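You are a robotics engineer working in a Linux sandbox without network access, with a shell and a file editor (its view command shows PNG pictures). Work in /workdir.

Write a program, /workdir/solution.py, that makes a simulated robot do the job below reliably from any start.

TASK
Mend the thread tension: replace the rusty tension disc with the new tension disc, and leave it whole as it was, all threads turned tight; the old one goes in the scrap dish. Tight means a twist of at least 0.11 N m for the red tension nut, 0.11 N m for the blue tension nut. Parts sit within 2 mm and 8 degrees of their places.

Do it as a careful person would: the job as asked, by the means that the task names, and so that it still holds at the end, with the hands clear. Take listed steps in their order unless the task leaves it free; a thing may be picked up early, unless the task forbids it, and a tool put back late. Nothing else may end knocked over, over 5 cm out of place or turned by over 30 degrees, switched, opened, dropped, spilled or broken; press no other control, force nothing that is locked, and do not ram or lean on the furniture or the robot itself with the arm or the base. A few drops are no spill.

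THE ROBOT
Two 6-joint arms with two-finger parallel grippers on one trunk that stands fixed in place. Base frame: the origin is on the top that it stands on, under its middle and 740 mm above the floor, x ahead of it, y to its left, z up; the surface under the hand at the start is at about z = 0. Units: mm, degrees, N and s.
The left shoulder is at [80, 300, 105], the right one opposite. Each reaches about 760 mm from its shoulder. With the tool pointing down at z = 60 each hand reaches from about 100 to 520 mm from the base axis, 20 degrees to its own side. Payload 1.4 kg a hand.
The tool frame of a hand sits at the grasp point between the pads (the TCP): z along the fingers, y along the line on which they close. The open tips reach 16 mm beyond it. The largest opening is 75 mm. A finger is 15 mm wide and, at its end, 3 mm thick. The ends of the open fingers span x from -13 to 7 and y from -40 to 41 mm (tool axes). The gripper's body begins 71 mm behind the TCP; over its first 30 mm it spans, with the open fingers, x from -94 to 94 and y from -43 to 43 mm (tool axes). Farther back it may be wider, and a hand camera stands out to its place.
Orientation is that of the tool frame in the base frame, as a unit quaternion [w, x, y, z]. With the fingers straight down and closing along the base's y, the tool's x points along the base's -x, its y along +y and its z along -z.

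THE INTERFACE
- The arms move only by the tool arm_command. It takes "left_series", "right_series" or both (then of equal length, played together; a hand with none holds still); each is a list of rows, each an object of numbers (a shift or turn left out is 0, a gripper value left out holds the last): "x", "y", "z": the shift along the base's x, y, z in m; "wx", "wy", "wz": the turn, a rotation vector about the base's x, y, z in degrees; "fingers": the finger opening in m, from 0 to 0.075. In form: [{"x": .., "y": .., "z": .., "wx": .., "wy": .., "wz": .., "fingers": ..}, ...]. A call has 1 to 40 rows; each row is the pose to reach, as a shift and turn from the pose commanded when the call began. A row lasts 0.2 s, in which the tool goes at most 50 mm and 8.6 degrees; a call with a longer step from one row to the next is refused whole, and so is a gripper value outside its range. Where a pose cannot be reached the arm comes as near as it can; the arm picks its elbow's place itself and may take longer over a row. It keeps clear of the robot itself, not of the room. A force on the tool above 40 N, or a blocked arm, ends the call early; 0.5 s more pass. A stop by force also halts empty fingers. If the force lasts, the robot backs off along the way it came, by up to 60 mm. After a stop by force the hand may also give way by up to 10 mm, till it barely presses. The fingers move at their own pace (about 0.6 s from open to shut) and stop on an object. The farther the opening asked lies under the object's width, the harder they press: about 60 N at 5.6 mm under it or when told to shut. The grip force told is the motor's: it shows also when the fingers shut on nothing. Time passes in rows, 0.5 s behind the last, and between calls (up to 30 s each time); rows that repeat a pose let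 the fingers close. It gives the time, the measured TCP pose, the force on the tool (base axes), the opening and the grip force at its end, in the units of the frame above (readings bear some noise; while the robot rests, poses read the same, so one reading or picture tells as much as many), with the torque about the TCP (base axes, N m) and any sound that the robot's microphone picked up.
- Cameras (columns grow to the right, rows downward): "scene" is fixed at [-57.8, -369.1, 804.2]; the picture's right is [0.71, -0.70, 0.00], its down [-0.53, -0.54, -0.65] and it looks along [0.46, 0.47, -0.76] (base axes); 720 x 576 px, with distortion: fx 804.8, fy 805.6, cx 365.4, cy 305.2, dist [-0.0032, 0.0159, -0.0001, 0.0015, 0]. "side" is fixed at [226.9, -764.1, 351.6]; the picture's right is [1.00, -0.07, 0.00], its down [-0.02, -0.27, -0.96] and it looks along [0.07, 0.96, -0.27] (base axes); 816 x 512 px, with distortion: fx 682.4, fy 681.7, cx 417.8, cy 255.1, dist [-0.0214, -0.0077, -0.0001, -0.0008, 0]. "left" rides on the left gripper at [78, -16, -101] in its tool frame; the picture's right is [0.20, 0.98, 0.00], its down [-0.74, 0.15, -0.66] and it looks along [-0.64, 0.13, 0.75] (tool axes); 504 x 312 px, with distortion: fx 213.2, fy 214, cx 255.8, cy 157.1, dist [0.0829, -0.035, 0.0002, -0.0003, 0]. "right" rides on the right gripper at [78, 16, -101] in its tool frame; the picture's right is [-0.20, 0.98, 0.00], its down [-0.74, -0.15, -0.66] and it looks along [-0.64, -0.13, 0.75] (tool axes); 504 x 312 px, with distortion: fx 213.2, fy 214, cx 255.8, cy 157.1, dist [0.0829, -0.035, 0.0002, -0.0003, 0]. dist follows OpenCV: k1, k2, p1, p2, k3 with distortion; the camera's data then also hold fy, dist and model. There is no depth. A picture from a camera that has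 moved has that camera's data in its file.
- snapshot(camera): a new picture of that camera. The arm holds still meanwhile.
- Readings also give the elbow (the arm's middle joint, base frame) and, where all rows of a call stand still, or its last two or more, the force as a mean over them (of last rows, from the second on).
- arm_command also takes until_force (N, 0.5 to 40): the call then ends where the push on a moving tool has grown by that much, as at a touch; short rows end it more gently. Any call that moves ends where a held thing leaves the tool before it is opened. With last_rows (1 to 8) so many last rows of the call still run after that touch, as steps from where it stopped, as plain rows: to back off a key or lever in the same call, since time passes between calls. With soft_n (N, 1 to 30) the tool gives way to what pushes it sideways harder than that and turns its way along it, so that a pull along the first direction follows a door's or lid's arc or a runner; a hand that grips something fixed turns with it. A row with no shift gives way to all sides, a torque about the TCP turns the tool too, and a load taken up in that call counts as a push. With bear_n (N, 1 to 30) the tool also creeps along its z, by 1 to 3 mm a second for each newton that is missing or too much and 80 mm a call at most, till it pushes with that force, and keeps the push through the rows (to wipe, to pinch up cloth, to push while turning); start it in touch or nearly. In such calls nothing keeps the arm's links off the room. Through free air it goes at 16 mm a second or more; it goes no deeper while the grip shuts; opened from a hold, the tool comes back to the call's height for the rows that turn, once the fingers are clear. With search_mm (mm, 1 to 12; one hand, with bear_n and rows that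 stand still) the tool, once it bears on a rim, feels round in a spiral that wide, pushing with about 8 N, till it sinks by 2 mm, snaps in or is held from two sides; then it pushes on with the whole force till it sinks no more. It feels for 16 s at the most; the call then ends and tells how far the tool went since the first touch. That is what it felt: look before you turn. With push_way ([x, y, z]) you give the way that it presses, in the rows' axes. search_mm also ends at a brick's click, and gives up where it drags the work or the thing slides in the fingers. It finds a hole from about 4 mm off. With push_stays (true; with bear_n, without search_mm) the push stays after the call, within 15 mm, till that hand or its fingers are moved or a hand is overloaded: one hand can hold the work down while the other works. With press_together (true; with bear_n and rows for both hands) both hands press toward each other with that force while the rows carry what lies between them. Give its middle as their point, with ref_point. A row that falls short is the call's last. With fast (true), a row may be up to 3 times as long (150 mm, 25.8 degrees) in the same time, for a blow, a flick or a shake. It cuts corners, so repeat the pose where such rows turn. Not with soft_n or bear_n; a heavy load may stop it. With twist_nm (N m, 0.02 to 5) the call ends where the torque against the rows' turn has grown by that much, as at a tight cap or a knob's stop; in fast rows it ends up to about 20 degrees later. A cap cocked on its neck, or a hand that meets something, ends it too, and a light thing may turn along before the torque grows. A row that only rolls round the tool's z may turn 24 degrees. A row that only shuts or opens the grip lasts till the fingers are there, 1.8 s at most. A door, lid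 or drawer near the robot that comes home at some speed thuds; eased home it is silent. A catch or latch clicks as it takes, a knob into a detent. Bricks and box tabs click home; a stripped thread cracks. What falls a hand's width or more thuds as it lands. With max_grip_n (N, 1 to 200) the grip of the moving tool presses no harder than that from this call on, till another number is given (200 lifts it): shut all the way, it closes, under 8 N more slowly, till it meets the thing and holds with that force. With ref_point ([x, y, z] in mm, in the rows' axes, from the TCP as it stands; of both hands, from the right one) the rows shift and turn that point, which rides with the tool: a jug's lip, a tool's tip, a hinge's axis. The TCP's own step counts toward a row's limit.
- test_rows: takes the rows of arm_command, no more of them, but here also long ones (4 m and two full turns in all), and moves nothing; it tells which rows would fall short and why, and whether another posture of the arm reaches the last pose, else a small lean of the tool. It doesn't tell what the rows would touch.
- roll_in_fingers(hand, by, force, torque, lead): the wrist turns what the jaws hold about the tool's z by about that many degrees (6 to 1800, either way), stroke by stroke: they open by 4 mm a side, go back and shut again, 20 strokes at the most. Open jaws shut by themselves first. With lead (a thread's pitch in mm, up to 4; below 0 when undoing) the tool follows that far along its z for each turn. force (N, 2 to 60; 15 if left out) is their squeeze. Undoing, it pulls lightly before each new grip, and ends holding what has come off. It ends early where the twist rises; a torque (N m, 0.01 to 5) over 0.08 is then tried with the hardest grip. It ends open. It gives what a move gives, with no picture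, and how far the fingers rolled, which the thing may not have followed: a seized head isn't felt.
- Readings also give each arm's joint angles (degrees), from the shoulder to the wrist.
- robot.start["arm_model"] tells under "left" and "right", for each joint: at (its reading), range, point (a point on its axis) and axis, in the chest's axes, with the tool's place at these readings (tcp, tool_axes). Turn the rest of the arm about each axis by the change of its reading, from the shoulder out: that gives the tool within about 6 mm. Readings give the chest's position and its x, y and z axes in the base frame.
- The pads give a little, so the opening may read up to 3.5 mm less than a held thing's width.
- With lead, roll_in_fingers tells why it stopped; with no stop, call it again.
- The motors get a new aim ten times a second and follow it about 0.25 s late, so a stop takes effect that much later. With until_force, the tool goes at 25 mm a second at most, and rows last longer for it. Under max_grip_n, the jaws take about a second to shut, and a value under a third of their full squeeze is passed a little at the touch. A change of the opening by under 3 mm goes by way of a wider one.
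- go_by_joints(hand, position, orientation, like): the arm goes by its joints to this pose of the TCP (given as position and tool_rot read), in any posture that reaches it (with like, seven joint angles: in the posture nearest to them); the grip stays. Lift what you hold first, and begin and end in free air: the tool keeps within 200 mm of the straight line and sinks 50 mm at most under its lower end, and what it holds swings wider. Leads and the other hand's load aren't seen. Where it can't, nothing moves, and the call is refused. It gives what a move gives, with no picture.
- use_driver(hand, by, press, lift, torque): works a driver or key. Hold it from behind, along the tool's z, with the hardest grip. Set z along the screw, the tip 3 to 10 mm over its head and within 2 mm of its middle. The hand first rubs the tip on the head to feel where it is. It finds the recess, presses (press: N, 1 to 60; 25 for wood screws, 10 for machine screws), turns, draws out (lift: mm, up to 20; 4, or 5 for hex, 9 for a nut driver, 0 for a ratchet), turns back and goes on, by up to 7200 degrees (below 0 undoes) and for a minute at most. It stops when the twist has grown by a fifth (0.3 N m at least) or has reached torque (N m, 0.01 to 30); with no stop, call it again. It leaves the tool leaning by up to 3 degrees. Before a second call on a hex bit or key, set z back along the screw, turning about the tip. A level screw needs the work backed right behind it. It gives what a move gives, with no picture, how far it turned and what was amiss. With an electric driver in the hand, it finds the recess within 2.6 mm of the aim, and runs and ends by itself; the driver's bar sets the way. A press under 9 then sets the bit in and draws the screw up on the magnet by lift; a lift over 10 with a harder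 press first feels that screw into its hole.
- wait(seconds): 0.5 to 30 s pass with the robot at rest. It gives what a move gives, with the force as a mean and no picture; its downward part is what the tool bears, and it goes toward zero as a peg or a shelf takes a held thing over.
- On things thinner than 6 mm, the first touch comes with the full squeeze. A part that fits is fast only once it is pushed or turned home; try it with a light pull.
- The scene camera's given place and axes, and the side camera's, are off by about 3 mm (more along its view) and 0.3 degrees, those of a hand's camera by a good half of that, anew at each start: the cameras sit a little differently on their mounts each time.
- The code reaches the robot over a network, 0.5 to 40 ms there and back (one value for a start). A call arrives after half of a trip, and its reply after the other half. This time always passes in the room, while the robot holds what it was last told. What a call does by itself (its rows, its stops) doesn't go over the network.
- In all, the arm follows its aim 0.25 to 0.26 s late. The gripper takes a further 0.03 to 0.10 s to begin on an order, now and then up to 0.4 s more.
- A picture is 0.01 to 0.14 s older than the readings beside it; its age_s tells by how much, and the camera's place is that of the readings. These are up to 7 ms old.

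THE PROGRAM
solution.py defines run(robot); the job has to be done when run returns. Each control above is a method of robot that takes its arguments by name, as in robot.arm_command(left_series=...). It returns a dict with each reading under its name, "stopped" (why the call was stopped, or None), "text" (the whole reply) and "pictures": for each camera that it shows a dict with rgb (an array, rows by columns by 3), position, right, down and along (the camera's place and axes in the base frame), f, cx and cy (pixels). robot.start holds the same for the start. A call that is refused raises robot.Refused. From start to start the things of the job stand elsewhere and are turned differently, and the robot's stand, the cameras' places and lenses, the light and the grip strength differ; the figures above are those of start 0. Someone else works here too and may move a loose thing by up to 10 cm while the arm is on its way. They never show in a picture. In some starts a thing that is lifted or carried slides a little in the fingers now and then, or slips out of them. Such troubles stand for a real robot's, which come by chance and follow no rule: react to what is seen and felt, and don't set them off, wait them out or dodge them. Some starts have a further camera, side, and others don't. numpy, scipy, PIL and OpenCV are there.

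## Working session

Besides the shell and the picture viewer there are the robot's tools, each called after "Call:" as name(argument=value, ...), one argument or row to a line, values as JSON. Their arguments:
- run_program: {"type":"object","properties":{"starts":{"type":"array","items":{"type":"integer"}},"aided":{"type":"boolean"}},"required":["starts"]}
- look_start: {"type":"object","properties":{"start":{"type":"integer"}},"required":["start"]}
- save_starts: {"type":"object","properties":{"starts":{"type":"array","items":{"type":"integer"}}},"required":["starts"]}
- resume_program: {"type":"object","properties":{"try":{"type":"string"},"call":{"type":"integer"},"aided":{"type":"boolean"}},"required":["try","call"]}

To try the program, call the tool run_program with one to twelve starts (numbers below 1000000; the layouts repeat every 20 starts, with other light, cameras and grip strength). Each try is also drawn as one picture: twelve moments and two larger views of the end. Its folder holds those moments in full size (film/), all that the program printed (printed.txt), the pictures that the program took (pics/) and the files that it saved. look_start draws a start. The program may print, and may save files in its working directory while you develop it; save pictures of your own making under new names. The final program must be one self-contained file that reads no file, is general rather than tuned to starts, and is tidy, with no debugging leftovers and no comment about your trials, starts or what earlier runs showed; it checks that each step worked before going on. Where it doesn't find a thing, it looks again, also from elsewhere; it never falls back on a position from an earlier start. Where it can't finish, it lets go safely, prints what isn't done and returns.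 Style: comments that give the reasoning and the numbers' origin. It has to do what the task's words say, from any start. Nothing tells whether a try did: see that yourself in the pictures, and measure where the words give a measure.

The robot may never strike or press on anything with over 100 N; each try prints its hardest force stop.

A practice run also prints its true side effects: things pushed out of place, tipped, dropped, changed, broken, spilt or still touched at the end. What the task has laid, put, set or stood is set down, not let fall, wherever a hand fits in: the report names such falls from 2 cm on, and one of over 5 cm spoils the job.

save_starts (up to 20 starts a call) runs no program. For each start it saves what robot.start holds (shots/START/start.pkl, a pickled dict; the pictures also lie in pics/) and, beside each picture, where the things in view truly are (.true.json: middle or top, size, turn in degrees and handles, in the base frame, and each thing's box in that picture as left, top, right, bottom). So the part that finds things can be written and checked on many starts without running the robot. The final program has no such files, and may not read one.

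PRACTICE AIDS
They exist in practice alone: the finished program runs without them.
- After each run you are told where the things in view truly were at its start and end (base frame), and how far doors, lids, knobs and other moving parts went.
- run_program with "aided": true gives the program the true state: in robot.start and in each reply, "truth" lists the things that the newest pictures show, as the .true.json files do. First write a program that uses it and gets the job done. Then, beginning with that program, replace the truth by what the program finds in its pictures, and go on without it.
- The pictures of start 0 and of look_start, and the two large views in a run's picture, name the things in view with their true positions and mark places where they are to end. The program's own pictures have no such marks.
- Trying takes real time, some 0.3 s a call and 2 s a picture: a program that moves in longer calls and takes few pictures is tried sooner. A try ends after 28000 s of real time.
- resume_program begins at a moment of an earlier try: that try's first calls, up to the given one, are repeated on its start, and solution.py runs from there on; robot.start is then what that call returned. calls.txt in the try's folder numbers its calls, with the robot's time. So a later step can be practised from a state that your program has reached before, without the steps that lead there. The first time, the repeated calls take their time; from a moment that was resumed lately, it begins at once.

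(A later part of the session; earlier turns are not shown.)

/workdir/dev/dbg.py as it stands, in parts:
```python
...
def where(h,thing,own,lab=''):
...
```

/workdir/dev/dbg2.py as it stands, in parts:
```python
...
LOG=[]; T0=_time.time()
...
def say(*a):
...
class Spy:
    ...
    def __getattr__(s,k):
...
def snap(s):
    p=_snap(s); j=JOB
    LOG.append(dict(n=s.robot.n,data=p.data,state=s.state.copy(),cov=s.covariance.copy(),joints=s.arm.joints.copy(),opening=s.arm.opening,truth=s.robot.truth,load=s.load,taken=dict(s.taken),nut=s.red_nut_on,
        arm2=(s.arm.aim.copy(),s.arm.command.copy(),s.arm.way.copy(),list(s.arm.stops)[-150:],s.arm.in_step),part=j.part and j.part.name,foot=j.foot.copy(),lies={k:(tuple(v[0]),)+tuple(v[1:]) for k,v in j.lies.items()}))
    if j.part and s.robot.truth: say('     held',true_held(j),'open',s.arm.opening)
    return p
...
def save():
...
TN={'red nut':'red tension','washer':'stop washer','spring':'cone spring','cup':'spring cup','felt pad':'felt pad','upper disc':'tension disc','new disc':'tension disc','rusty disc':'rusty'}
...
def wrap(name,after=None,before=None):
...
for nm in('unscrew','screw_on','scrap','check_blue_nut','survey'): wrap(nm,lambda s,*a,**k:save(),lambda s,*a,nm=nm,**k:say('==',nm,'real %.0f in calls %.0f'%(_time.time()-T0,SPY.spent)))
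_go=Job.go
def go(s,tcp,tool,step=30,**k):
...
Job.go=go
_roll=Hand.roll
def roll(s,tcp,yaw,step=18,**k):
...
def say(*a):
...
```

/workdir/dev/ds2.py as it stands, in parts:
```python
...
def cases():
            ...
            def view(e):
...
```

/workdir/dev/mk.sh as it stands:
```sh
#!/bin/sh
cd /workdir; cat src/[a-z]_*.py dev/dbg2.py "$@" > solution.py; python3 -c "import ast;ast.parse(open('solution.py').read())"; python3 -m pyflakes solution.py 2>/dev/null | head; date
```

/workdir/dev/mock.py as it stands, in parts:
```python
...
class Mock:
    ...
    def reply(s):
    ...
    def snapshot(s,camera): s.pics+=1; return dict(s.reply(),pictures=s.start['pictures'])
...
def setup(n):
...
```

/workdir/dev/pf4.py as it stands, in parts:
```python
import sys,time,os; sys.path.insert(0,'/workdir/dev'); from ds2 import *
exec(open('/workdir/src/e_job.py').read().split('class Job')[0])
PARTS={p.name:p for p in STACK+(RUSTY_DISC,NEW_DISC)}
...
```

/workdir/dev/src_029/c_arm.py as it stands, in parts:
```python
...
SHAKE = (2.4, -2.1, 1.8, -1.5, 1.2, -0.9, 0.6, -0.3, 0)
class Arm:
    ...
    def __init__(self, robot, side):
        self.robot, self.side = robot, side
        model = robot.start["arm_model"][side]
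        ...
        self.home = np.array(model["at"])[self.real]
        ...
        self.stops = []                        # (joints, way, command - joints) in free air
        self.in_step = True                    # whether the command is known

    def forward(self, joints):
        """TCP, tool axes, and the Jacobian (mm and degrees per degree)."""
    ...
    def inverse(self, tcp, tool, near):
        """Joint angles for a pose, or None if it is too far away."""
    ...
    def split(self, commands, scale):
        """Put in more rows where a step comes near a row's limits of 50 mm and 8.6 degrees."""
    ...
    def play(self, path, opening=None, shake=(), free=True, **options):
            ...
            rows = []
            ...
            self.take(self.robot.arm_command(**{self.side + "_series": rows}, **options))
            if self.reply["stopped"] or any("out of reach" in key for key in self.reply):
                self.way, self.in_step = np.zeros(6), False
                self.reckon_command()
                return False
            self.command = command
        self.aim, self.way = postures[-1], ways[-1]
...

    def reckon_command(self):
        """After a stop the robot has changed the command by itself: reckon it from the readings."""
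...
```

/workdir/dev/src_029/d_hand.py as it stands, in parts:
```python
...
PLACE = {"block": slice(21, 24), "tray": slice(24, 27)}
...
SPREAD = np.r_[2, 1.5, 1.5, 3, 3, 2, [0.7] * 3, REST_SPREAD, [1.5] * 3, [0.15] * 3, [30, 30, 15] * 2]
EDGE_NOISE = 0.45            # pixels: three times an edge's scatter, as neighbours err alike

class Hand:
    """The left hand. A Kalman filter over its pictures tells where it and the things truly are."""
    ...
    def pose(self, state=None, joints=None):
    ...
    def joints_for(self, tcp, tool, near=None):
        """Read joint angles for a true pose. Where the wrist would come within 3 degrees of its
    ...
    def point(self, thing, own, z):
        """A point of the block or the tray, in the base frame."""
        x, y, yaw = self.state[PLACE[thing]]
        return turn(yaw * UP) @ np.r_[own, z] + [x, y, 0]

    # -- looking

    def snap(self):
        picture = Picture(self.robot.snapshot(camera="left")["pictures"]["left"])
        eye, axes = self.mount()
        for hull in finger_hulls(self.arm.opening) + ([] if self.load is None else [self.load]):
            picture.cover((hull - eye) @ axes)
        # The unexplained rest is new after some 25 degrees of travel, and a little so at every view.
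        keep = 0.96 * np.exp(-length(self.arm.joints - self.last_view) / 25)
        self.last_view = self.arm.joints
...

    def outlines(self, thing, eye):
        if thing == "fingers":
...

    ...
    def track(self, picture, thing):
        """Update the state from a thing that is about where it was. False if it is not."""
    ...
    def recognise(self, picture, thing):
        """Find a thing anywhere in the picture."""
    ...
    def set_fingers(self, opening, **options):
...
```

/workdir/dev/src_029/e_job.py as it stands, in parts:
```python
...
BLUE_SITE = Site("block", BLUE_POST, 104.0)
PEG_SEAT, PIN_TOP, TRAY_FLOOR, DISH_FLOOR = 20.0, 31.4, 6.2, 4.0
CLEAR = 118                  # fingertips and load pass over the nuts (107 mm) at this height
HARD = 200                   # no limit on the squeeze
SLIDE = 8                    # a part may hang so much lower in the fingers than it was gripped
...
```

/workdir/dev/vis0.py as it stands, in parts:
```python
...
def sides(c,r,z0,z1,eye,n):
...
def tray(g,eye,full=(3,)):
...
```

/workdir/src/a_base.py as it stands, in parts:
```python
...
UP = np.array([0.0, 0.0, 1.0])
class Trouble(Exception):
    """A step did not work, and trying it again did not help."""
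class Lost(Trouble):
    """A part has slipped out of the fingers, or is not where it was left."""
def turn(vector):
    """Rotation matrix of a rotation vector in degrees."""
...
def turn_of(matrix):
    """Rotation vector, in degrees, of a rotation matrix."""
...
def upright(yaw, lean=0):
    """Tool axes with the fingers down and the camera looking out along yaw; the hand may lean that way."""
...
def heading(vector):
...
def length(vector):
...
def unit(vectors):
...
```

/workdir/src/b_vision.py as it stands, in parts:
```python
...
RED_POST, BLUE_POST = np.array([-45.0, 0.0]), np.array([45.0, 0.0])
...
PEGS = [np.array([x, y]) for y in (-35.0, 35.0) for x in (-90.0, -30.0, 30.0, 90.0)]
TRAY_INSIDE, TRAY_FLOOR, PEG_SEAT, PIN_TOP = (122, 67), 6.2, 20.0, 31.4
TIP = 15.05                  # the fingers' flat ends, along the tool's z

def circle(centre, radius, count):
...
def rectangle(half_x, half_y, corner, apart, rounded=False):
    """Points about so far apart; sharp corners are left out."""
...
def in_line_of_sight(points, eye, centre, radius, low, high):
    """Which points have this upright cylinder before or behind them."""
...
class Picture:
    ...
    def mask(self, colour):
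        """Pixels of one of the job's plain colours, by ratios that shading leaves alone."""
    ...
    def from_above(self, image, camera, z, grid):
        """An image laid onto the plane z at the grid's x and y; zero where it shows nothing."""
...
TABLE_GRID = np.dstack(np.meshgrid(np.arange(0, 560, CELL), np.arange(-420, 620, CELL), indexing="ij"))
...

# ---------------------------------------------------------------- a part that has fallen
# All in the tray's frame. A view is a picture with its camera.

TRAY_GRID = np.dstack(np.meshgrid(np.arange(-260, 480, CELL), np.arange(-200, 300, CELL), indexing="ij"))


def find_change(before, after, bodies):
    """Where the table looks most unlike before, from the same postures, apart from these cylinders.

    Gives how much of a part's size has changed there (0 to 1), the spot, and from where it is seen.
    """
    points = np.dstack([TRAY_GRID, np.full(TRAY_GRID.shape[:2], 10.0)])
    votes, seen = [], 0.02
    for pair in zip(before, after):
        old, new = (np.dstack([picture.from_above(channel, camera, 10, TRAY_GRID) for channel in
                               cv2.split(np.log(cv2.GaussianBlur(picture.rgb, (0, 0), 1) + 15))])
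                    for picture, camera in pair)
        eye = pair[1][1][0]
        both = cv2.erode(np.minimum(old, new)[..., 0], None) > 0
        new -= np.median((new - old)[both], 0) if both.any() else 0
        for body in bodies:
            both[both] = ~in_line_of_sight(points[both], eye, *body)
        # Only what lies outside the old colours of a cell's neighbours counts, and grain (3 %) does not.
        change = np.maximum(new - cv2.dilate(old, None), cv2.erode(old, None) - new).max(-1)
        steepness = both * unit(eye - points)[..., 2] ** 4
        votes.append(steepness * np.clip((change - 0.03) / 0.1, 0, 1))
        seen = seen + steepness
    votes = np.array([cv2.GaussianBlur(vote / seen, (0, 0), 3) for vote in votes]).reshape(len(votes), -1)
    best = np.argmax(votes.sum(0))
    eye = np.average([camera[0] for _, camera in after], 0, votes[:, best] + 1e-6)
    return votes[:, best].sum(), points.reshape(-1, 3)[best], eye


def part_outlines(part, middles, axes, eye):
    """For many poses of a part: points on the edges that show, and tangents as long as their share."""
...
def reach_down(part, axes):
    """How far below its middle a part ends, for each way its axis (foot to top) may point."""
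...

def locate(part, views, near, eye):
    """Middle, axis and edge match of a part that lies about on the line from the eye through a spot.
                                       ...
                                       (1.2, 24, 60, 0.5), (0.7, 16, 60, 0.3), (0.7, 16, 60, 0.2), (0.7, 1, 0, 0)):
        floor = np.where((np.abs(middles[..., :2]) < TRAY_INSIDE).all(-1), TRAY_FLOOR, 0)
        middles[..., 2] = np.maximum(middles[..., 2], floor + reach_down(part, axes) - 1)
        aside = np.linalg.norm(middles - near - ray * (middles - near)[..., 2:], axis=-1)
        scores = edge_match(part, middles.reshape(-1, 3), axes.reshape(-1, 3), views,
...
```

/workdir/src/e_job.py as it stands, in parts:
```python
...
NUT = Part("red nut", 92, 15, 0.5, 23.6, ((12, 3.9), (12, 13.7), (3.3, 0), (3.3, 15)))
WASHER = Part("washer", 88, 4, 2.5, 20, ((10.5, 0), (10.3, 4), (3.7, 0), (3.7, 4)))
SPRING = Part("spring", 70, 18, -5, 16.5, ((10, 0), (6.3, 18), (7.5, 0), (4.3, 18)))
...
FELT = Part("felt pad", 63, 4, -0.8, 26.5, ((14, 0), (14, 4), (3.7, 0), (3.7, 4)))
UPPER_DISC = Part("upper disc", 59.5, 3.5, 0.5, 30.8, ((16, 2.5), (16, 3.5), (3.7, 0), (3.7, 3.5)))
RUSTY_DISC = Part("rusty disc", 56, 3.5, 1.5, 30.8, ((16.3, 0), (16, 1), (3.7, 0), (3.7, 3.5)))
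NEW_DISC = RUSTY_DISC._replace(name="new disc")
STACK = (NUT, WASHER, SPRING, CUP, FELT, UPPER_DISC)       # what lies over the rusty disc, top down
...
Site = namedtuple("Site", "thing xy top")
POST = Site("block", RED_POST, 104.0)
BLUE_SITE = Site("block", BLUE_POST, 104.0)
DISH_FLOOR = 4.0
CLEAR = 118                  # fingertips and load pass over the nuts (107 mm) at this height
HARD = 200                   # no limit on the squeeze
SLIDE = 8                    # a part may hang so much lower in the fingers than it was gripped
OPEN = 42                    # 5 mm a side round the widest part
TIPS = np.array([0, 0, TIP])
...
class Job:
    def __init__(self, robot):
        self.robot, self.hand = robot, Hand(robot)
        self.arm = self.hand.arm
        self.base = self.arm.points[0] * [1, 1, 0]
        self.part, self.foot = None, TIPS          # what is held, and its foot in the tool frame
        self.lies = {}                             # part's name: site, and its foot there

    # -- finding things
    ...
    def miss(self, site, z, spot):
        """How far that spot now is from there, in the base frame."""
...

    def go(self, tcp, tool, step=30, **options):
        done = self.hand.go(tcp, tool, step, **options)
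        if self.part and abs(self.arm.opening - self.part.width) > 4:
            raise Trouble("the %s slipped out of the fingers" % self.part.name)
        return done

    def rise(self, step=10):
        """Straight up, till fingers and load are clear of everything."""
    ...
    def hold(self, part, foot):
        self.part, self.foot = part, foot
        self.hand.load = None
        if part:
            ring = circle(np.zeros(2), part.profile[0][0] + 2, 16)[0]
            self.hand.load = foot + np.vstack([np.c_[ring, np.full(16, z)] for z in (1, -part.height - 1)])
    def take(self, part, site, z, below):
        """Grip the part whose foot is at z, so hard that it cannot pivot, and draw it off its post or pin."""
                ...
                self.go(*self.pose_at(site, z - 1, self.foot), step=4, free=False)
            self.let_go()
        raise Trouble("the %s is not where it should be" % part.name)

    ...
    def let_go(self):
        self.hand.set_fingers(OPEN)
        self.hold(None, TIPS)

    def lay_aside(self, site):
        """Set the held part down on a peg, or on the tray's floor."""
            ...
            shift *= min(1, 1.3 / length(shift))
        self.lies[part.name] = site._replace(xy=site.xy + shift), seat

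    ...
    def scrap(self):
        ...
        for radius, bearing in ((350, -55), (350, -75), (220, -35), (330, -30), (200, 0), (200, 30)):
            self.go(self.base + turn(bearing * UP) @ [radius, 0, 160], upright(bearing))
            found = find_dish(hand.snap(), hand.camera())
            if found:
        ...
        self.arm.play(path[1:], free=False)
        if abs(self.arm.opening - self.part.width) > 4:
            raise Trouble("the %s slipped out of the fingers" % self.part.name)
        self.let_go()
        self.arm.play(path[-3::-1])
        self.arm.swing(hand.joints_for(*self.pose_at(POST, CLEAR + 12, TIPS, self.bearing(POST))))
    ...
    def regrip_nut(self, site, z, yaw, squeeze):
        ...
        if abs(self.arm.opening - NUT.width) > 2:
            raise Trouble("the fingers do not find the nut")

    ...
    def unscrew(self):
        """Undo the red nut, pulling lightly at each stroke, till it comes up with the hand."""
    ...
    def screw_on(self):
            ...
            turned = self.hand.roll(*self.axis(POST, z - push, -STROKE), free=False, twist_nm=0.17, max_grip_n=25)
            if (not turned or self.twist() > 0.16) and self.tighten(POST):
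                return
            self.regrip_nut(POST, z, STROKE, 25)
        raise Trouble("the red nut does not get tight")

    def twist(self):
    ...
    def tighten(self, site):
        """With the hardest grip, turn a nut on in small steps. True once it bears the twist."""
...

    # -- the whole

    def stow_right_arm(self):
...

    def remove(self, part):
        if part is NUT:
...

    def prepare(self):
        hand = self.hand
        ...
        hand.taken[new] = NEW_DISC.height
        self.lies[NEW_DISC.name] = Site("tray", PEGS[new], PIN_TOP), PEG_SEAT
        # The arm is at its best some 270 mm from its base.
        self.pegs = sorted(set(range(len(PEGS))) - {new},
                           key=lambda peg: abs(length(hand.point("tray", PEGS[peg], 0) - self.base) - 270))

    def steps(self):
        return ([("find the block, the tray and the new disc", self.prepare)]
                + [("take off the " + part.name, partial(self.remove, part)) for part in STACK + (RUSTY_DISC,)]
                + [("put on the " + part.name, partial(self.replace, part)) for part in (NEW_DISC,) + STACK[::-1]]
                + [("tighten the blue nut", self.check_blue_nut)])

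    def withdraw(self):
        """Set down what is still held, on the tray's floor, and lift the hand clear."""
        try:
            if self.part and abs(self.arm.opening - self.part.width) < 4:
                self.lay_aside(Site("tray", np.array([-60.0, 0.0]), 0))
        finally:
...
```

```bash
cd /workdir; python3 - <<'E'
p='/workdir/src/b_vision.py'; s=open(p).read()
a=s.index('# ---------------------------------------------------------------- a part that has fallen'); b=s.index('def part_outlines')
s=s[:a]+'''# ---------------------------------------------------------------- a part that has fallen
# A view is a picture with its camera. floor gives the height of what lies under points.

def find_change(pictures, views, floor, bodies):
    """Where the views are most unlike earlier pictures from the same postures, apart from these cylinders.

    Gives how much of a part's size has changed there (0 to 1), the spot, and from where it is seen.
    """
    points = np.dstack([TABLE_GRID, np.full(TABLE_GRID.shape[:2], 10.0)])
    votes, seen = [], 0.02
    for earlier, (later, camera) in zip(pictures, views):
        old, new = (np.dstack([picture.from_above(channel, camera, 10, TABLE_GRID) for channel in
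                               cv2.split(np.log(cv2.GaussianBlur(picture.rgb, (0, 0), 1) + 15))])
                    for picture in (earlier, later))
        # Only the table, the tray and the block count: taller things shift with the slightest step.
        table = cv2.dilate(earlier.from_above(earlier.mask("green"), camera, 10, TABLE_GRID), None, iterations=2)
        counts = (cv2.erode(np.minimum(old, new)[..., 0], None) > 0) & (table + floor(points) > 0)
        new -= np.median((new - old)[counts], 0) if counts.any() else 0
        for body in bodies:
            counts[counts] = ~in_line_of_sight(points[counts], camera[0], *body)
        # A change is what lies outside the old colours of a cell's neighbours, by more than grain (3 %).
        change = np.maximum(new - cv2.dilate(old, None), cv2.erode(old, None) - new).max(-1)
        steepness = counts * unit(camera[0] - points)[..., 2] ** 4
        votes.append(steepness * np.clip((change - 0.03) / 0.1, 0, 1))
        seen = seen + steepness
    votes = np.array([cv2.GaussianBlur(vote / seen, (0, 0), 3).ravel() for vote in votes])
    best = np.argmax(votes.sum(0))
    eye = np.average([camera[0] for _, camera in views], 0, votes[:, best] + 1e-6)
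    return votes[:, best].sum(), points.reshape(-1, 3)[best], eye


'''+s[b:]
s=s.replace("def locate(part, views, near, eye):","def locate(part, views, floor, near, eye):")
s=s.replace('''        floor = np.where((np.abs(middles[..., :2]) < TRAY_INSIDE).all(-1), TRAY_FLOOR, 0)
        middles[..., 2] = np.maximum(middles[..., 2], floor + reach_down(part, axes) - 1)
''','''        middles[..., 2] = np.maximum(middles[..., 2], floor(middles) + reach_down(part, axes) - 1)
''')
s=s.replace("TRAY_INSIDE, TRAY_FLOOR, PEG_SEAT, PIN_TOP = (122, 67), 6.2, 20.0, 31.4\n","")
open(p,'w').write(s)

p='/workdir/src/d_hand.py'; s=open(p).read()
s=s.replace('''        return turn(yaw * UP) @ np.r_[own, z] + [x, y, 0]
''','''        return turn(yaw * UP) @ np.r_[own, z] + [x, y, 0]

    def within(self, thing, points):
        """Points of the base frame, as x and y on the block or the tray."""
        x, y, yaw = self.state[PLACE[thing]]
        return (points[..., :2] - [x, y]) @ turn(yaw * UP)[:2, :2]

    def floor(self, points):
        """Height of the block, the tray or the table under points of the base frame."""
        return np.max([top * (np.abs(self.within(thing, points)) < half).all(-1) for thing, half, top in SLABS], 0)
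''')
s=s.replace('''EDGE_NOISE =''','''PEG_SEAT, PIN_TOP, TRAY_FLOOR, DISH_FLOOR = 20.0, 31.4, 6.2, 4.0
SLABS = (("block", (100, 50), 22), ("block", (88, 38), 28), ("tray", (122, 67), TRAY_FLOOR))      # half sizes, top
EDGE_NOISE =''')
s=s.replace('''    def outlines(self, thing, eye):''','''    def view(self):
        """Take a picture and follow whatever shows in it. Gives it with its camera."""
        picture = self.snap()
        for thing in sorted(self.known):
            self.track(picture, thing)
        return picture, self.camera()

    def outlines(self, thing, eye):''')
open(p,'w').write(s)

p='/workdir/src/c_arm.py'; s=open(p).read()
s=s.replace('''        self.in_step = True                    # whether the command is known
''','''        self.in_step = True                    # whether the command is known
        self.empty_under = -1                  # an opening under this means that the load is gone
''')
s=s.replace('''            if self.reply["stopped"] or any("out of reach" in key for key in self.reply):
                self.way, self.in_step = np.zeros(6), False
                self.reckon_command()
                return False
''','''            slipped = self.opening < self.empty_under
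            if slipped or self.reply["stopped"] or any("out of reach" in key for key in self.reply):
                self.way, self.in_step = np.zeros(6), False
                self.reckon_command()
                if slipped:
                    raise Lost("a part has slipped out of the fingers")
                return False
''')
open(p,'w').write(s)

p='/workdir/src/e_job.py'; s=open(p).read()
s=s.replace("DISH_FLOOR = 4.0\n",'''BENCH = Site("tray", np.array([-40.0, 125.0]), 0)      # free table beyond the tray
''')
s=s.replace('''        self.lies = {}                             # part's name: site, and its foot there
''','''        self.lies = {part: (POST, part.foot) for part in STACK + (RUSTY_DISC,)}     # site, and its foot there
''')
s=s.replace('''    def go(self, tcp, tool, step=30, **options):
        done = self.hand.go(tcp, tool, step, **options)
        if self.part and abs(self.arm.opening - self.part.width) > 4:
            raise Trouble("the %s slipped out of the fingers" % self.part.name)
        return done
''','''    def stand(self, radius, bearing, z, **options):
        """Upright, so far from the arm's base, and looking away from it."""
        self.go(self.base + turn(bearing * UP) @ [radius, 0, z], upright(bearing), **options)
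''')
s=s.replace('''        self.arm = self.hand.arm
''','''        self.arm, self.go = self.hand.arm, self.hand.go
''')
s=s.replace('''        self.hand.load = None
        if part:
''','''        self.hand.load, self.arm.empty_under = None, -1
        if part:
            self.arm.empty_under = 0.65 * part.width
''')
s=s.replace('''        raise Trouble("the %s is not where it should be" % part.name)''','''        raise Lost("the %s is not where it should be" % part.name)''')
s=s.replace('''        self.hand.set_fingers(OPEN)
        self.hold(None, TIPS)
''','''        self.hold(None, TIPS)
        self.hand.set_fingers(OPEN)
''')
s=s.replace("self.lies[part.name] = site._replace","self.lies[part] = site._replace")
s=s.replace('''            self.go(self.base + turn(bearing * UP) @ [radius, 0, 160], upright(bearing))
''','''            self.stand(radius, bearing, 160)
''')
s=s.replace('''        if abs(self.arm.opening - self.part.width) > 4:
            raise Trouble("the %s slipped out of the fingers" % self.part.name)
        self.let_go()
''','''        self.let_go()
''')
s=s.replace('''raise Trouble("the fingers do not find the nut")''','''raise Lost("the fingers do not find the nut")''')
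s=s.replace('''    # -- the whole
''','''    # -- getting back a part that has fallen

    def search(self, part):
        """See where the table has changed, and look at that spot from four sides. Gives middle and axis."""
        hand = self.hand
        self.rise()
        views = []
        for joints, _ in self.lookouts:
            self.go(*hand.pose(joints=joints), shake=SHAKE)
            views.append(hand.view())
        # What the job itself has changed, with the shade around it.
        bodies = [(hand.point(site.thing, site.xy, 0)[:2], 22, low, high) for site, low, high in
                  [(POST, 56, 108), (self.new_peg, 10, 25)]
                  + [(site, z - 10, z + other.height) for other, (site, z) in self.lies.items()]]
        for _ in range(3):
            share, near, eye = find_change([picture for _, picture in self.lookouts], views, hand.floor, bodies)
            if share < 0.4:              # a part in plain view gives 0.5 or more; try where it was last
                near, eye = self.last_place, self.last_place + UP
            radius, bearing = length((near - self.base)[:2]), heading(near - self.base)
            aside = np.arcsin(min(120 / radius, 0.7))
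            close = []
            for distance, angle in ((radius * np.cos(aside) - 20, -aside), (radius, 0), (radius - 100, 0),
                                    (radius * np.cos(aside) - 20, aside)):
                self.stand(np.clip(distance, 140, 380), np.clip(bearing + np.degrees(angle), -80, 35), HOVER)
                close.append(hand.view())
            middle, axis, match = locate(part, close, hand.floor, near, eye)
            if match > 0.2:              # the spring gives 0.25 to 0.4, the others more
                return middle, axis
            bodies.append((near[:2], 22, 0, 20))
        raise Trouble("the %s has fallen and is nowhere to be seen" % part.name)

    def free_yaw(self, part, tips, axis):
        """The yaw that leaves the open fingers the most room, closing across the part's axis."""
        shapes = [(thing, rectangle(*half, 0, 4), top + 3) for thing, half, top in SLABS]
        shapes += [("tray", circle(peg, radius, 12), top) for peg in PEGS for radius, top in ((7.5, 20), (2.3, 32))]
        shapes += [("block", circle(post, radius, 16), top) for post in (RED_POST, BLUE_POST)
                   for radius, top in ((17, 75), (12, 108))]
        shapes += [(site.thing, circle(site.xy, other.width / 2 + 1, 16), z + other.height)
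                   for other, (site, z) in self.lies.items()]
        points = np.array([self.hand.point(thing, xy, top) for thing, shape, top in shapes for xy in shape[0]]) - tips
        points = points[points[:, 2] > 4]
        # The hand's outline by the height over its tips, from pictures and the task sheet.
        heights = (0, 27, 57, 80, 86)
        front, back, inside, outside = (np.interp(points[:, 2], heights, row) for row in (
            (4, 29, 100, 100, 100), (7, 7, 10, 12, 94),
            [part.width / 2 - 2] * 4 + [0], part.width / 2 + 6 + np.array([3, 8, 20, 25, 25])))
        bearing = heading(tips - self.base)
        rolls = np.arange(-100, 101, 5)
        if length((tips - self.base)[:2]) < 190:         # see pose_at
            rolls = rolls[np.abs(rolls) > 38]
        scores = []
        for roll in rolls:
            x, y, _ = (points @ turn((bearing + roll) * UP)).T
            room = np.max([x - front, -x - back, np.abs(y) - outside, inside - np.abs(y)], 0).min(initial=4)
            askew = abs(axis @ turn((bearing + roll) * UP)[:, 1])
            # Rolled, the wrist reaches farther, and the fingers' wings keep off what stands beyond.
            scores.append(room - 40 * askew ** 2 - abs(roll - 70) / 200)
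        return bearing + rolls[np.argmax(scores)]

    def come_down(self, tcp, tool):
        """Bring the hand to a pose near the table, from straight above."""
        over = np.r_[tcp[:2], HOVER + max(0, self.foot[2] - TIP)]
        self.go(*self.hand.pose(joints=self.hand.joints_for(over, upright(heading(tcp - self.base) + 38))))
        self.go(over, tool)
        self.go(tcp + 25 * UP, tool, shake=SHAKE)
        self.go(tcp, tool, step=2.5, free=False)

    def recover(self, part):
        """Take up a fallen part again. One that does not lie flat and right side up is first taken
        to the free table, and there tipped over as often as it needs."""
        hand = self.hand
        for _ in range(8):
            middle, axis = self.search(part)
            if part in (WASHER, FELT, RUSTY_DISC) and axis[2] < 0:       # either side may be up
                axis = -axis
            flat = axis[2] > 0.99
            depth = 4 + part.height / 2 * abs(axis[2])                   # of the tips beyond its middle
            if flat:
                middle[2] = part.height / 2 + min(hand.floor(middle), PEG_SEAT,
                                                  key=lambda z: abs(z + part.height / 2 - middle[2]))
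                depth -= 1
            if part is SPRING:
                depth = min(depth, 6)
            bench, left = hand.point("tray", BENCH.xy, 0), self.bearing(BENCH) + 90
            ahead, aside, _ = axis @ turn(left * UP)
            tipping = length(middle - bench) < 40 and axis[2] < 0.5 and ahead > -0.3 and abs(aside) < 0.4
            if tipping:
                tool, release = upright(left, 28), upright(left - 180, -50)
            else:
                tool = upright(self.free_yaw(part, middle - depth * UP, axis))
                release = upright(left if axis @ tool[:, 0] <= 0 else left - 180)
            hand.set_fingers(part.width + 12)
            self.come_down(middle - tool @ [1, 0, TIP - depth], tool)
            hand.set_fingers(0, max_grip_n=HARD)
            if not -4 < self.arm.opening - part.width < 5:
                self.let_go()
                continue
            tcp, tool = hand.pose()
            middle, axis = (middle - tcp) @ tool * [1, 0, 1], axis @ tool
            self.hold(part, middle + [0, 0, reach_down(part, tool @ axis)])
            self.go(tcp + 30 * UP, tool, step=4, free=False)
            self.rise()
            if flat:
                return
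            self.come_down(bench + (reach_down(part, release @ axis) - 1) * UP - release @ middle, release)
            self.let_go()
        raise Trouble("the fallen %s cannot be taken up right side up" % part.name)

    # -- the whole
''')
a=s.index('    def remove(self, part):'); b=s.index('    def prepare(self):')
s=s[:a]+'''    def fetch(self, part):
        if part not in self.lies:
            return self.recover(part)
        site, z = self.lies.pop(part)
        self.last_place = self.hand.point(site.thing, site.xy, 10)
        if site is not POST:
            self.hand.taken = {peg: height for peg, height in self.hand.taken.items() if length(PEGS[peg] - site.xy) > 10}
            self.take(part, site, z, -3 if part is SPRING else 0.5 if part in (NUT, UPPER_DISC) else 2)
        elif part is NUT:
            self.unscrew()
        else:
            self.take(part, POST, z, part.below)

    def carry(self, part, deliver):
        """Fetch a part and deliver it; if it is lost on the way, fetch it from where it went."""
        for _ in range(5):
            try:
                self.fetch(part)
                return deliver()
            except Lost as lost:
                print("With the %s: %s." % (part.name, lost))
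                if self.part:
                    self.last_place = np.r_[self.hand.pose()[0][:2], 10]
                    if length(self.miss(POST, 0, self.foot)[:2]) < 6:
                        self.lies[part] = POST, part.foot
                self.let_go()
        raise Trouble("the %s is lost again and again" % part.name)

    def remove(self, part):
        if part is RUSTY_DISC:
            self.carry(part, self.scrap)
        elif part is SPRING:               # its bore would slip over a peg's shoulder
            self.carry(part, partial(self.lay_aside, Site("tray", np.zeros(2), 0)))
        else:
            peg = self.pegs.pop(0)
            self.carry(part, partial(self.lay_aside, Site("tray", PEGS[peg], PIN_TOP)))
            self.hand.taken[peg] = part.height

    def replace(self, part):
        self.carry(part, self.screw_on if part is NUT else self.put_on_post)

'''+s[b:]
s=s.replace('''            if (not turned or self.twist() > 0.16) and self.tighten(POST):
                return
''','''            if (not turned or self.twist() > 0.16) and self.tighten(POST):
                self.hand.red_nut_on = True
                return
''')
s=s.replace('''        self.lies[NEW_DISC.name] = Site("tray", PEGS[new], PIN_TOP), PEG_SEAT
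''','''        self.new_peg = Site("tray", PEGS[new], PIN_TOP)
        self.lies[NEW_DISC] = self.new_peg, PEG_SEAT
''')
s=s.replace('''self.base) - 270))

''','''self.base) - 270))
        # Pictures of the ground that the parts pass over, to tell by where one has fallen.
        self.lookouts = []
        for site, ends in ((Site("tray", np.zeros(2), 0), (170, 320)), (POST, (320, 170))):
            for radius in ends:
                self.stand(radius, self.bearing(site), 190, shake=SHAKE)
                self.lookouts.append((self.arm.joints, hand.view()[0]))

''')
s=s.replace('''            if self.part and abs(self.arm.opening - self.part.width) < 4:
''','''            if self.part:
''')
s=s.replace('''HARD = 200 ''','''HOVER = 138                  # of the TCP, for looking and turning
HARD = 200 ''')
open(p,'w').write(s)
E
grep -n "def go" -A3 src/d_hand.py; cat > /tmp/t5.py <<'E'
import sys; sys.path.insert(0,'/workdir/dev'); from pf4 import *
C=cases(); first={}; h=mk(0)
for c in C: first.setdefault(c['n'],c['before'])
out=[]
for i,c in enumerate(C):
    if c['own'] is None: continue
    h.state=c['after'][-1].state; own=h.point('tray',c['own'][:2],c['own'][2])
    bodies=[(h.point('block',RED_POST,0)[:2],22,56,108),(h.point('tray',PEGS[3],0)[:2],22,10,25)]
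    A=[(p,p.frames[None]) for p in c['after']]; row=[]
    for B,extra in ((c['before'],[]),(first[c['n']],[(h.point('tray',o[:2],0)[:2],22,o[2]-10,o[2]+10) for o in c['lying']])):
        sh,near,eye=find_change(B,A,h.floor,bodies+extra); e=length(near-own)
        sh2,n2,_=find_change(B,A,h.floor,bodies+extra+[(own[:2],22,c['own'][2]-10,c['own'][2]+10)])
        row+=[sh,e,sh2,length(n2-own)]
    out.append(row)
    if max(row[1],row[5])>18 or max(row[2],row[6])>.35 or min(row[0],row[4])<.5: print(i,c['n'],c['name'],c['own'].round(),np.round(row,2).tolist())
print(np.median(out,0))
E
time python3 /tmp/t5.py
```

```text
215:    def go(self, tcp, tool, step=30, **options):
216-        return self.arm.play(self.line(tcp, tool, step), **options)
217-
218-    def roll(self, tcp, yaw, step=18, **options):
5 20 upper disc [101.  91.   2.] [0.94, 10.4, 0.3, 189.33, 0.93, 9.25, 0.43, 267.32]
7 20 new disc [ 14. -15.   8.] [0.82, 3.62, 0.42, 51.32, 0.91, 104.1, 0.91, 104.1]
8 22 red nut [-57. -23.  14.] [0.96, 6.29, 0.74, 644.01, 0.96, 6.29, 0.74, 644.01]
9 22 washer [88. -3.  8.] [0.63, 7.77, 0.42, 201.01, 0.66, 500.63, 0.66, 500.63]
10 22 spring [ 42. 145.   8.] [0.91, 2.91, 0.34, 564.12, 0.92, 4.56, 0.72, 498.12]
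11 22 cup [113.  28.  12.] [0.82, 3.02, 0.12, 31.22, 0.84, 5.18, 0.71, 471.82]
12 22 felt pad [16. 59. 11.] [0.87, 3.16, 0.37, 259.11, 0.87, 1.14, 0.73, 572.31]
13 22 upper disc [ 76. -12.  11.] [0.76, 11.3, 0.1, 203.83, 0.65, 513.52, 0.65, 513.52]
15 22 new disc [-44. 101.   2.] [0.91, 11.78, 0.21, 184.55, 0.95, 150.93, 0.95, 150.93]
16 24 red nut [108.  52.  18.] [0.89, 8.63, 0.41, 130.75, 0.89, 8.63, 0.41, 130.75]
18 24 spring [107.  16.  15.] [0.58, 13.24, 0.06, 134.97, 0.44, 10.17, 0.41, 682.75]
19 24 cup [144. 106.   4.] [0.92, 8.61, 0.12, 26.2, 0.91, 8.61, 0.35, 79.22]
20 24 felt pad [ 35. 122.   2.] [0.88, 11.7, 0.18, 440.05, 0.88, 11.7, 0.46, 437.82]
21 24 upper disc [ 58. 159.   2.] [0.9, 13.77, 0.27, 776.36, 0.86, 9.99, 0.44, 249.14]
22 24 rusty disc [99. 97.  2.] [0.91, 11.3, 0.07, 67.43, 0.85, 10.91, 0.61, 176.76]
23 24 new disc [25. 77.  9.] [0.8, 7.2, 0.1, 106.04, 0.79, 7.2, 0.64, 217.53]
24 25 red nut [ 8. 56. 14.] [0.96, 5.9, 0.64, 642.56, 0.96, 5.9, 0.64, 642.56]
25 25 washer [109.  42.   8.] [0.8, 3.85, 0.31, 570.08, 0.79, 3.85, 0.51, 552.42]
26 25 spring [ -3. 231.   9.] [0.93, 6.7, 0.09, 24.22, 0.93, 6.7, 0.55, 750.58]
27 25 cup [ 87. 108.   4.] [0.93, 12.31, 0.14, 24.12, 0.92, 12.31, 0.47, 604.96]
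28 25 felt pad [-19. 133.   2.] [0.9, 11.79, 0.06, 152.63, 0.9, 11.79, 0.53, 705.53]
29 25 upper disc [17.  0.  8.] [0.9, 2.39, 0.16, 299.68, 0.9, 2.39, 0.47, 632.6]
30 25 rusty disc [179.  83.   2.] [0.92, 10.25, 0.09, 181.35, 0.92, 10.25, 0.59, 513.35]
31 25 new disc [28. 96.  2.] [0.89, 12.28, 0.37, 121.25, 0.81, 11.17, 0.53, 653.07]
32 26 red nut [  3. 146.   8.] [0.97, 3.09, 0.6, 599.8, 0.97, 3.09, 0.6, 599.8]
35 26 cup [  2. 116.   4.] [0.94, 9.47, 0.39, 608.33, 0.92, 13.56, 0.25, 608.33]
36 26 felt pad [23. 46. 18.] [0.63, 12.34, 0.24, 570.1, 0.5, 17.27, 0.38, 567.6]
37 26 upper disc [ 65. 132.   2.] [0.94, 10.42, 0.67, 78.23, 0.94, 10.07, 0.36, 90.89]
39 26 new disc [ 60. 121.   5.] [0.74, 20.34, 0.33, 143.92, 0.95, 115.9, 0.95, 115.9]
41 28 washer [51. 36.  8.] [0.86, 2.92, 0.49, 159.86, 0.87, 2.92, 0.5, 168.14]
42 28 spring [-24.  53.  14.] [0.82, 4.21, 0.21, 461.16, 0.83, 5.22, 0.43, 195.58]
43 28 cup [157.   7.   4.] [0.93, 7.71, 0.15, 185.49, 0.93, 7.71, 0.48, 180.54]
44 28 felt pad [ 29. 123.   2.] [0.91, 11.14, 0.07, 87.14, 0.91, 11.14, 0.44, 110.97]
45 28 upper disc [80. -1.  8.] [0.86, 6.56, 0.19, 85.31, 0.84, 6.56, 0.47, 186.02]
47 28 new disc [48. 52. 12.] [0.87, 2.83, 0.31, 85.8, 0.87, 75.96, 0.87, 75.96]
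48 29 red nut [ 69. -12.  14.] [0.92, 12.25, 0.58, 421.69, 0.92, 12.25, 0.58, 421.69]
49 29 washer [-69. -28.   8.] [0.85, 3.22, 0.46, 748.44, 0.84, 2.16, 0.6, 620.58]
50 29 spring [229. 155.   8.] [0.92, 6.85, 0.26, 211.46, 0.92, 4.83, 0.45, 558.33]
51 29 cup [-34. 155.   4.] [0.92, 11.1, 0.57, 403.0, 0.92, 11.1, 0.55, 400.5]
52 29 felt pad [154.  -2.   2.] [0.91, 11.97, 0.33, 541.2, 0.9, 11.25, 0.56, 235.8]
53 29 upper disc [ 6. 37.  8.] [0.8, 4.23, 0.49, 574.94, 0.8, 4.23, 0.43, 706.98]
55 29 new disc [ -7. -23.   8.] [0.88, 2.53, 0.4, 550.86, 0.95, 132.86, 0.95, 132.86]
[8.98203517e-01 7.71311546e+00 2.60936802e-01 2.03828241e+02
 8.99349017e-01 8.62845094e+00 4.81323418e-01 4.21689297e+02]
real	1m50.956s
user	1m38.200s
sys	0m12.722s
```

```bash
cd /workdir; python3 - <<'E'
p='/workdir/src/b_vision.py'; s=open(p).read()
s=s.replace('''def find_change(pictures, views, floor, bodies):
    """Where the views are most unlike earlier pictures from the same postures, apart from these cylinders.
''','''def find_change(pictures, views, floor, bodies, around):
    """Where, around a spot and apart from some cylinders, views differ most from earlier ones of the same postures.
''')
s=s.replace('''    votes = np.array([cv2.GaussianBlur(vote / seen, (0, 0), 3).ravel() for vote in votes])
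''','''    likely = 1 / (1 + (np.linalg.norm(points - around, axis=-1) / 280) ** 4)      # parts roll 200 mm or less
    votes = np.array([cv2.GaussianBlur(likely * vote / seen, (0, 0), 3).ravel() for vote in votes])
''')
s=s.replace("votes, seen = [], 0.02","votes, seen = [], 0.04")
open(p,'w').write(s)
p='/workdir/src/e_job.py'; s=open(p).read()
s=s.replace('''            share, near, eye = find_change([picture for _, picture in self.lookouts], views, hand.floor, bodies)
            if share < 0.4:              # a part in plain view gives 0.5 or more; try where it was last
''','''            share, near, eye = find_change([picture for _, picture in self.lookouts], views,
                                           hand.floor, bodies, self.last_place)
            if share < 0.3:              # a part in plain view gives 0.5 or more; try where it was last
''')
open(p,'w').write(s)
E
cat > dev/inj.py <<'E'
# dev only: let parts fall at random moments, and log the recovery
import os as _os
RNG=None; DUE=[None]; DONE=set()
ONLY=globals().get('ONLY')
_carry=Job.carry
def carry(s,part,deliver):
    global RNG
    RNG=RNG or np.random.default_rng(int(abs(s.robot.start['left_position'][0]*1000+s.robot.start['right_position'][2]*77))+SEED)
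    DUE[0]=RNG.uniform(0.5,HOLDS.get(part.name,14)) if (ONLY is None or part.name in ONLY) else None
    t=s.robot.clock; s.rounds=0; _carry(s,part,deliver)
    if s.rounds: say('!! ',part.name,'ok',s.story); s.story=[]
    save()
Job.carry=carry; Job.story=[]
HOLDS={'rusty disc':22}; SEED=0
def arm_command(spy,**kw):
    real=Spy.__getattr__(spy,'arm_command'); rows=kw.get('left_series'); j=JOB
    if not(rows and j.part and DUE[0] is not None): return real(**kw)
    k=int(DUE[0]/.2); DUE[0]-=.2*len(rows)+.5
    if DUE[0]>0: return real(**kw)
    DUE[0]=None; k=min(k,len(rows)-1); rows=rows[:k+3]
    for r in rows[k:]: r['fingers']=(j.part.width+6)/1000
    real(**dict(kw,left_series=rows)); out=real(left_series=[{'fingers':0.}]); out['stopped']='slip'
    p=np.array(out['left_position']); say('-- drop',j.part.name,'at',j.hand.within('tray',p).round(),round(p[2]-TIP)); j.story=[f'z{p[2]-TIP:.0f}']
    return out
Spy.arm_command=arm_command
_fc=find_change
def find_change(*a):
    r=_fc(*a); say('   change',round(r[0],2),JOB.hand.within('tray',r[1]).round()); return r
_loc=locate
def locate(part,views,floor,near,eye):
    r=_loc(part,views,floor,near,eye); h=JOB.hand; JOB.rounds+=1
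    T=[t for e in LOG[-8:] for t in (e['truth'] or []) if t['name'].startswith(TN[part.name])]; tt=''; tilt=np.degrees(np.arccos(r[1][2])); st=f'{tilt:.0f}'
    if T:
        t=min(T,key=lambda t:length(t['centre']-r[0])); true=180-t['tilt'] if part in(NEW_DISC,RUSTY_DISC) else t['tilt']
        tt=f"true tilt {true} z {t['foot_top_z']} off {(t['centre']-r[0]).round()}"; LOG[-1]['true']=t
        if part in(WASHER,FELT,RUSTY_DISC): tilt,true=min(tilt,180-tilt),min(true,180-true)
        st=f'{tilt:.0f}'+(f'(true {true})' if abs(true-tilt)>10 else '')+(' FAR' if length(t['centre']-r[0])>25 else '')
    LOG[-1]['loc']=(part.name,near,eye,r); JOB.story=JOB.story+[st]
    say('   located',part.name,h.within('tray',r[0]).round(),round(r[0][2],1),'axis',(r[1]@turn(JOB.bearing(BENCH)*UP)).round(2),'match %.2f'%r[2],tt); return r
Job.rounds=0
wrap('free_yaw',lambda s,r,b,part,tips,axis:say('   roll',round(r-heading(tips-s.base)),'r',round(length((tips-s.base)[:2]))))
def _cd(s,r,b,tcp,tool):
    p,R=s.hand.pose(); say('   came down lag',p-tcp,'tips z %.1f'%(p+R@TIPS)[2],'rot',turn_of(R@tool.T).round(),'F',s.arm.force,'q',s.arm.joints.round())
    if SHOTS: s.robot.r.snapshot(camera='side' if 'side' in s.robot.start['pictures'] else 'scene')
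SHOTS=False
wrap('come_down',_cd)
_sf=Hand.set_fingers
def sf(h,opening,**k):
    _sf(h,opening,**k)
    if opening==0 and k.get('max_grip_n')==HARD:
        say('   shut',h.arm.opening)
        if JOB.story: JOB.story=JOB.story+[f'w{h.arm.opening:.0f}']
Hand.set_fingers=sf
_wd=Job.withdraw
def wd(s):
    if s.story: say('!! FAILED',s.story)
    _wd(s)
Job.withdraw=wd
E
python3 - <<'E'
p='/workdir/dev/dbg2.py'; s=open(p).read()
a=s.index('_go=Job.go'); b=s.index('_roll=Hand.roll')
s=s[:a]+'''_go=Hand.go
def go(h,tcp,tool,step=30,**k):
    r=_go(h,tcp,tool,step,**k); s=JOB
    if k.get('free') is False and s.part:
        p,R=s.hand.pose(); d=R.T@(p-tcp)*[1,1,-1]; say('     contact move: foot z %.1f'%(p+R@s.foot)[2],'lag',d,'shake' if k.get('shake') else '','F',s.arm.force)
    return r
Hand.go=go
'''+s[b:]
s=s.replace("lies={k:(tuple(v[0]),)","lies={k.name:(tuple(v[0]),)")
open(p,'w').write(s)
E
cat > dev/reach.py <<'E'
import sys; sys.path.insert(0,'/workdir/dev'); from mock import *
for n in range(20):
    r=setup(n); j=Job(r); h=j.hand; h.recognise(None,'tray'); h.recognise(None,'block')
    bench=h.point('tray',BENCH.xy,0); left=j.bearing(BENCH)+90; row=[]
    for tool in(upright(left),upright(left-180),upright(left,28),upright(left-180,-50)):
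        tcp=bench+8*UP-TIP*tool[:,2]
        j.come_down(tcp,tool); p,R=h.pose(); cam=h.within('tray',p+R@[110,-16,-125]); wing=h.within('tray',p+R@[-100,0,-42])
        row.append('%d'%length(turn_of(R@tool.T))); q=h.arm.joints.round(); 
        if len(row)==3: w3=wing.round()
        j.rise()
    print(n,'r %.0f'%length((bench-j.base)[:2]),row,q,'wing',w3,'cam',cam.round())
E
python3 dev/reach.py; dev/mk.sh dev/inj.py
```

```text
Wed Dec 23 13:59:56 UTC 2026Traceback (most recent call last):
  File "/workdir/dev/reach.py", line 7, in <module>
    j.come_down(tcp,tool); p,R=h.pose(); cam=h.within('tray',p+R@[110,-16,-125]); wing=h.within('tray',p+R@[-100,0,-42])
    ~~~~~~~~~~~^^^^^^^^^^
  File "<string>", line 1332, in come_down
  File "<string>", line 893, in go
  File "<string>", line 888, in line
  File "<string>", line 740, in joints_for
mock.Trouble: a place is out of the arm's reach
```

```bash
cd /workdir; cat > /tmp/t6.py <<'E'
import sys; sys.path.insert(0,'/workdir/dev'); from mock import *
r=setup(0); j=Job(r); h=j.hand; h.recognise(None,'tray'); h.recognise(None,'block')
print(h.arm.limits.T, j.base)
for rad in (250,300,350,390):
  for yaw,lean in((0,0),(90,0),(-90,0),(90,28),(-90,-50),(-90,28),(90,-50)):
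    tool=upright(yaw,lean); 
    for z in (25,138):
        q=h.arm.inverse(j.base+[rad,0,z],tool,h.arm.home+[0,0,0,0,0,-yaw*.9]); print(rad,yaw,lean,z,None if q is None else q.round(),end=' | ')
    print()
E
python3 /tmp/t6.py
```

```text
[[-148.  -88.    2.  -88.    2. -118.]
 [ 173.  118.  175.   88.  178.  118.]] [ 59.8 300.1   0. ]
250 0 0 25 [ -0.   9. 118.  53.  90.  -0.] | 250 0 0 138 [-0.  5. 97. 79. 90. -0.] | 
250 90 0 25 [-10.   1. 127.  52.  90.  80.] | 250 90 0 138 [-10.  -4. 105.  79.  90.  80.] | 
250 -90 0 25 [ 10.   1. 127.  52.  90. -80.] | 250 -90 0 138 [ 10.  -4. 105.  79.  90. -80.] | 
250 90 28 25 [-25.  13. 124.  56.  65.  62.] | 250 90 28 138 [-25.   5. 106.  82.  65.  62.] | 
250 -90 -50 25 [ -22.   13.  121.   69.   45. -122.] | 250 -90 -50 138 [ -22.    6.  103.   95.   45. -122.] | 
250 -90 28 25 [ 25.  13. 124.  56. 115. -62.] | 250 -90 28 138 [ 25.   5. 106.  82. 115. -62.] | 
250 90 -50 25 [ 22.  13. 121.  69. 135. 122.] | 250 90 -50 138 [ 22.   6. 103.  95. 135. 122.] | 
300 0 0 25 [ -0.  19. 105.  56.  90.  -0.] | 300 0 0 138 [-0. 16. 83. 81. 90. -0.] | 
300 90 0 25 [ -8.  11. 116.  53.  90.  82.] | 300 90 0 138 [-8.  7. 94. 79. 90. 82.] | 
300 -90 0 25 [  8.  11. 116.  53.  90. -82.] | 300 -90 0 138 [  8.   7.  94.  79.  90. -82.] | 
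300 90 28 25 [-21.  22. 112.  57.  64.  66.] | 300 90 28 138 [-21.  14.  95.  82.  64.  66.] | 
300 -90 -50 25 [ -18.   22.  109.   70.   43. -117.] | 300 -90 -50 138 [ -18.   15.   91.   94.   43. -117.] | 
300 -90 28 25 [ 21.  22. 112.  57. 116. -66.] | 300 -90 28 138 [ 21.  14.  95.  82. 116. -66.] | 
300 90 -50 25 [ 18.  22. 109.  70. 137. 117.] | 300 90 -50 138 [ 18.  15.  91.  94. 137. 117.] | 
350 0 0 25 [-0. 30. 90. 60. 90. -0.] | 350 0 0 138 [-0. 28. 66. 86. 90. -0.] | 
350 90 0 25 [ -7.  21. 102.  56.  90.  83.] | 350 90 0 138 [-7. 18. 81. 81. 90. 83.] | 
350 -90 0 25 [  7.  21. 102.  56.  90. -83.] | 350 -90 0 138 [  7.  18.  81.  81.  90. -83.] | 
350 90 28 25 [-18.  30.  99.  60.  64.  69.] | 350 90 28 138 [-18.  24.  81.  84.  64.  69.] | 
350 -90 -50 25 [ -16.   30.   96.   72.   43. -114.] | 350 -90 -50 138 [ -16.   26.   77.   96.   43. -114.] | 
350 -90 28 25 [ 18.  30.  99.  60. 116. -69.] | 350 -90 28 138 [ 18.  24.  81.  84. 116. -69.] | 
350 90 -50 25 [ 16.  30.  96.  72. 137. 114.] | 350 90 -50 138 [ 16.  26.  77.  96. 137. 114.] | 
390 0 0 25 [-0. 39. 75. 66. 90. -0.] | 390 0 0 138 [-0. 41. 46. 93. 90. -0.] | 
390 90 0 25 [-6. 29. 90. 60. 90. 84.] | 390 90 0 138 [-6. 28. 67. 85. 90. 84.] | 
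390 -90 0 25 [  6.  29.  90.  60.  90. -84.] | 390 -90 0 138 [  6.  28.  67.  85.  90. -84.] | 
390 90 28 25 [-17.  38.  86.  64.  63.  71.] | 390 90 28 138 [-17.  86. -40. 143.  63.  71.] | 
390 -90 -50 25 [ -14.   38.   83.   75.   42. -112.] | 390 -90 -50 138 [ -14.   35.   62.   99.   42. -112.] | 
390 -90 28 25 [ 17.  38.  86.  64. 117. -71.] | 390 -90 28 138 [ 17.  34.  67.  88. 117. -71.] | 
390 90 -50 25 [ 14.  38.  83.  75. 138. 112.] | 390 90 -50 138 [ 14.  35.  62.  99. 138. 112.] | 
```

```bash
cd /workdir; sed -i 's/upright(left - 180, -50)/upright(left - 162, -50)/' src/e_job.py; sed -i 's/upright(left-180,-50)/upright(left-162,-50)/' dev/reach.py; python3 dev/reach.py
```

```text
0 r 390 ['0', '0', '0', '0'] [-23.  26. 102.  49.  40. -88.] wing [-154.  112.] cam [-196.   37.]
1 r 319 ['0', '0', '0', '0'] [-17.  15. 119.  49.  40. -94.] wing [-154.  138.] cam [-211.   74.]
2 r 407 ['0', '0', '0', '0'] [-33.  29.  97.  50.  40. -86.] wing [-151.   97.] cam [-182.   16.]
3 r 277 ['0', '0', '0', '0'] [-31.   8. 127.  51.  40. -98.] wing [-152.  100.] cam [-186.   21.]
4 r 285 ['0', '0', '0', '0'] [-45.   9. 126.  50.  40. -97.] wing [-149.   90.] cam [-175.    8.]
5 r 327 ['0', '0', '0', '0'] [-35.  16. 117.  48.  40. -93.] wing [-153.  102.] cam [-187.   23.]
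6 r 334 ['0', '0', '0', '0'] [-38.  17. 115.  48.  40. -92.] wing [-151.   97.] cam [-182.   17.]
7 r 379 ['0', '0', '0', '0'] [-35.  24. 104.  49.  40. -88.] wing [-151.   94.] cam [-180.   14.]
8 r 363 ['0', '0', '0', '0'] [-36.  22. 109.  48.  40. -90.] wing [-148.   85.] cam [-170.    3.]
9 r 404 ['0', '0', '0', '0'] [-27.  29.  98.  50.  40. -87.] wing [-150.   91.] cam [-176.    9.]
10 r 333 ['0', '0', '0', '0'] [-35.  17. 116.  48.  40. -92.] wing [-152.   98.] cam [-183.   18.]
11 r 378 ['0', '0', '0', '0'] [-22.  24. 105.  49.  40. -88.] wing [-155.  118.] cam [-200.   45.]
12 r 344 ['0', '0', '0', '0'] [-18.  19. 113.  48.  40. -91.] wing [-155.  122.] cam [-202.   50.]
13 r 322 ['0', '0', '0', '0'] [-28.  15. 118.  48.  40. -93.] wing [-155.  119.] cam [-200.   46.]
14 r 378 ['0', '0', '0', '0'] [-19.  24. 105.  49.  40. -89.] wing [-155.  126.] cam [-205.   56.]
15 r 401 ['0', '0', '0', '0'] [-38.  28.  99.  50.  40. -87.] wing [-149.   89.] cam [-174.    7.]
16 r 349 ['0', '0', '0', '0'] [-38.  19. 112.  48.  40. -91.] wing [-150.   91.] cam [-176.    9.]
17 r 330 ['0', '0', '0', '0'] [-24.  16. 116.  48.  40. -93.] wing [-155.  117.] cam [-199.   43.]
18 r 281 ['0', '0', '0', '0'] [-42.   9. 126.  50.  40. -98.] wing [-151.   97.] cam [-182.   17.]
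19 r 323 ['0', '0', '0', '0'] [-43.  15. 118.  48.  40. -93.] wing [-147.   84.] cam [-169.    1.]
```

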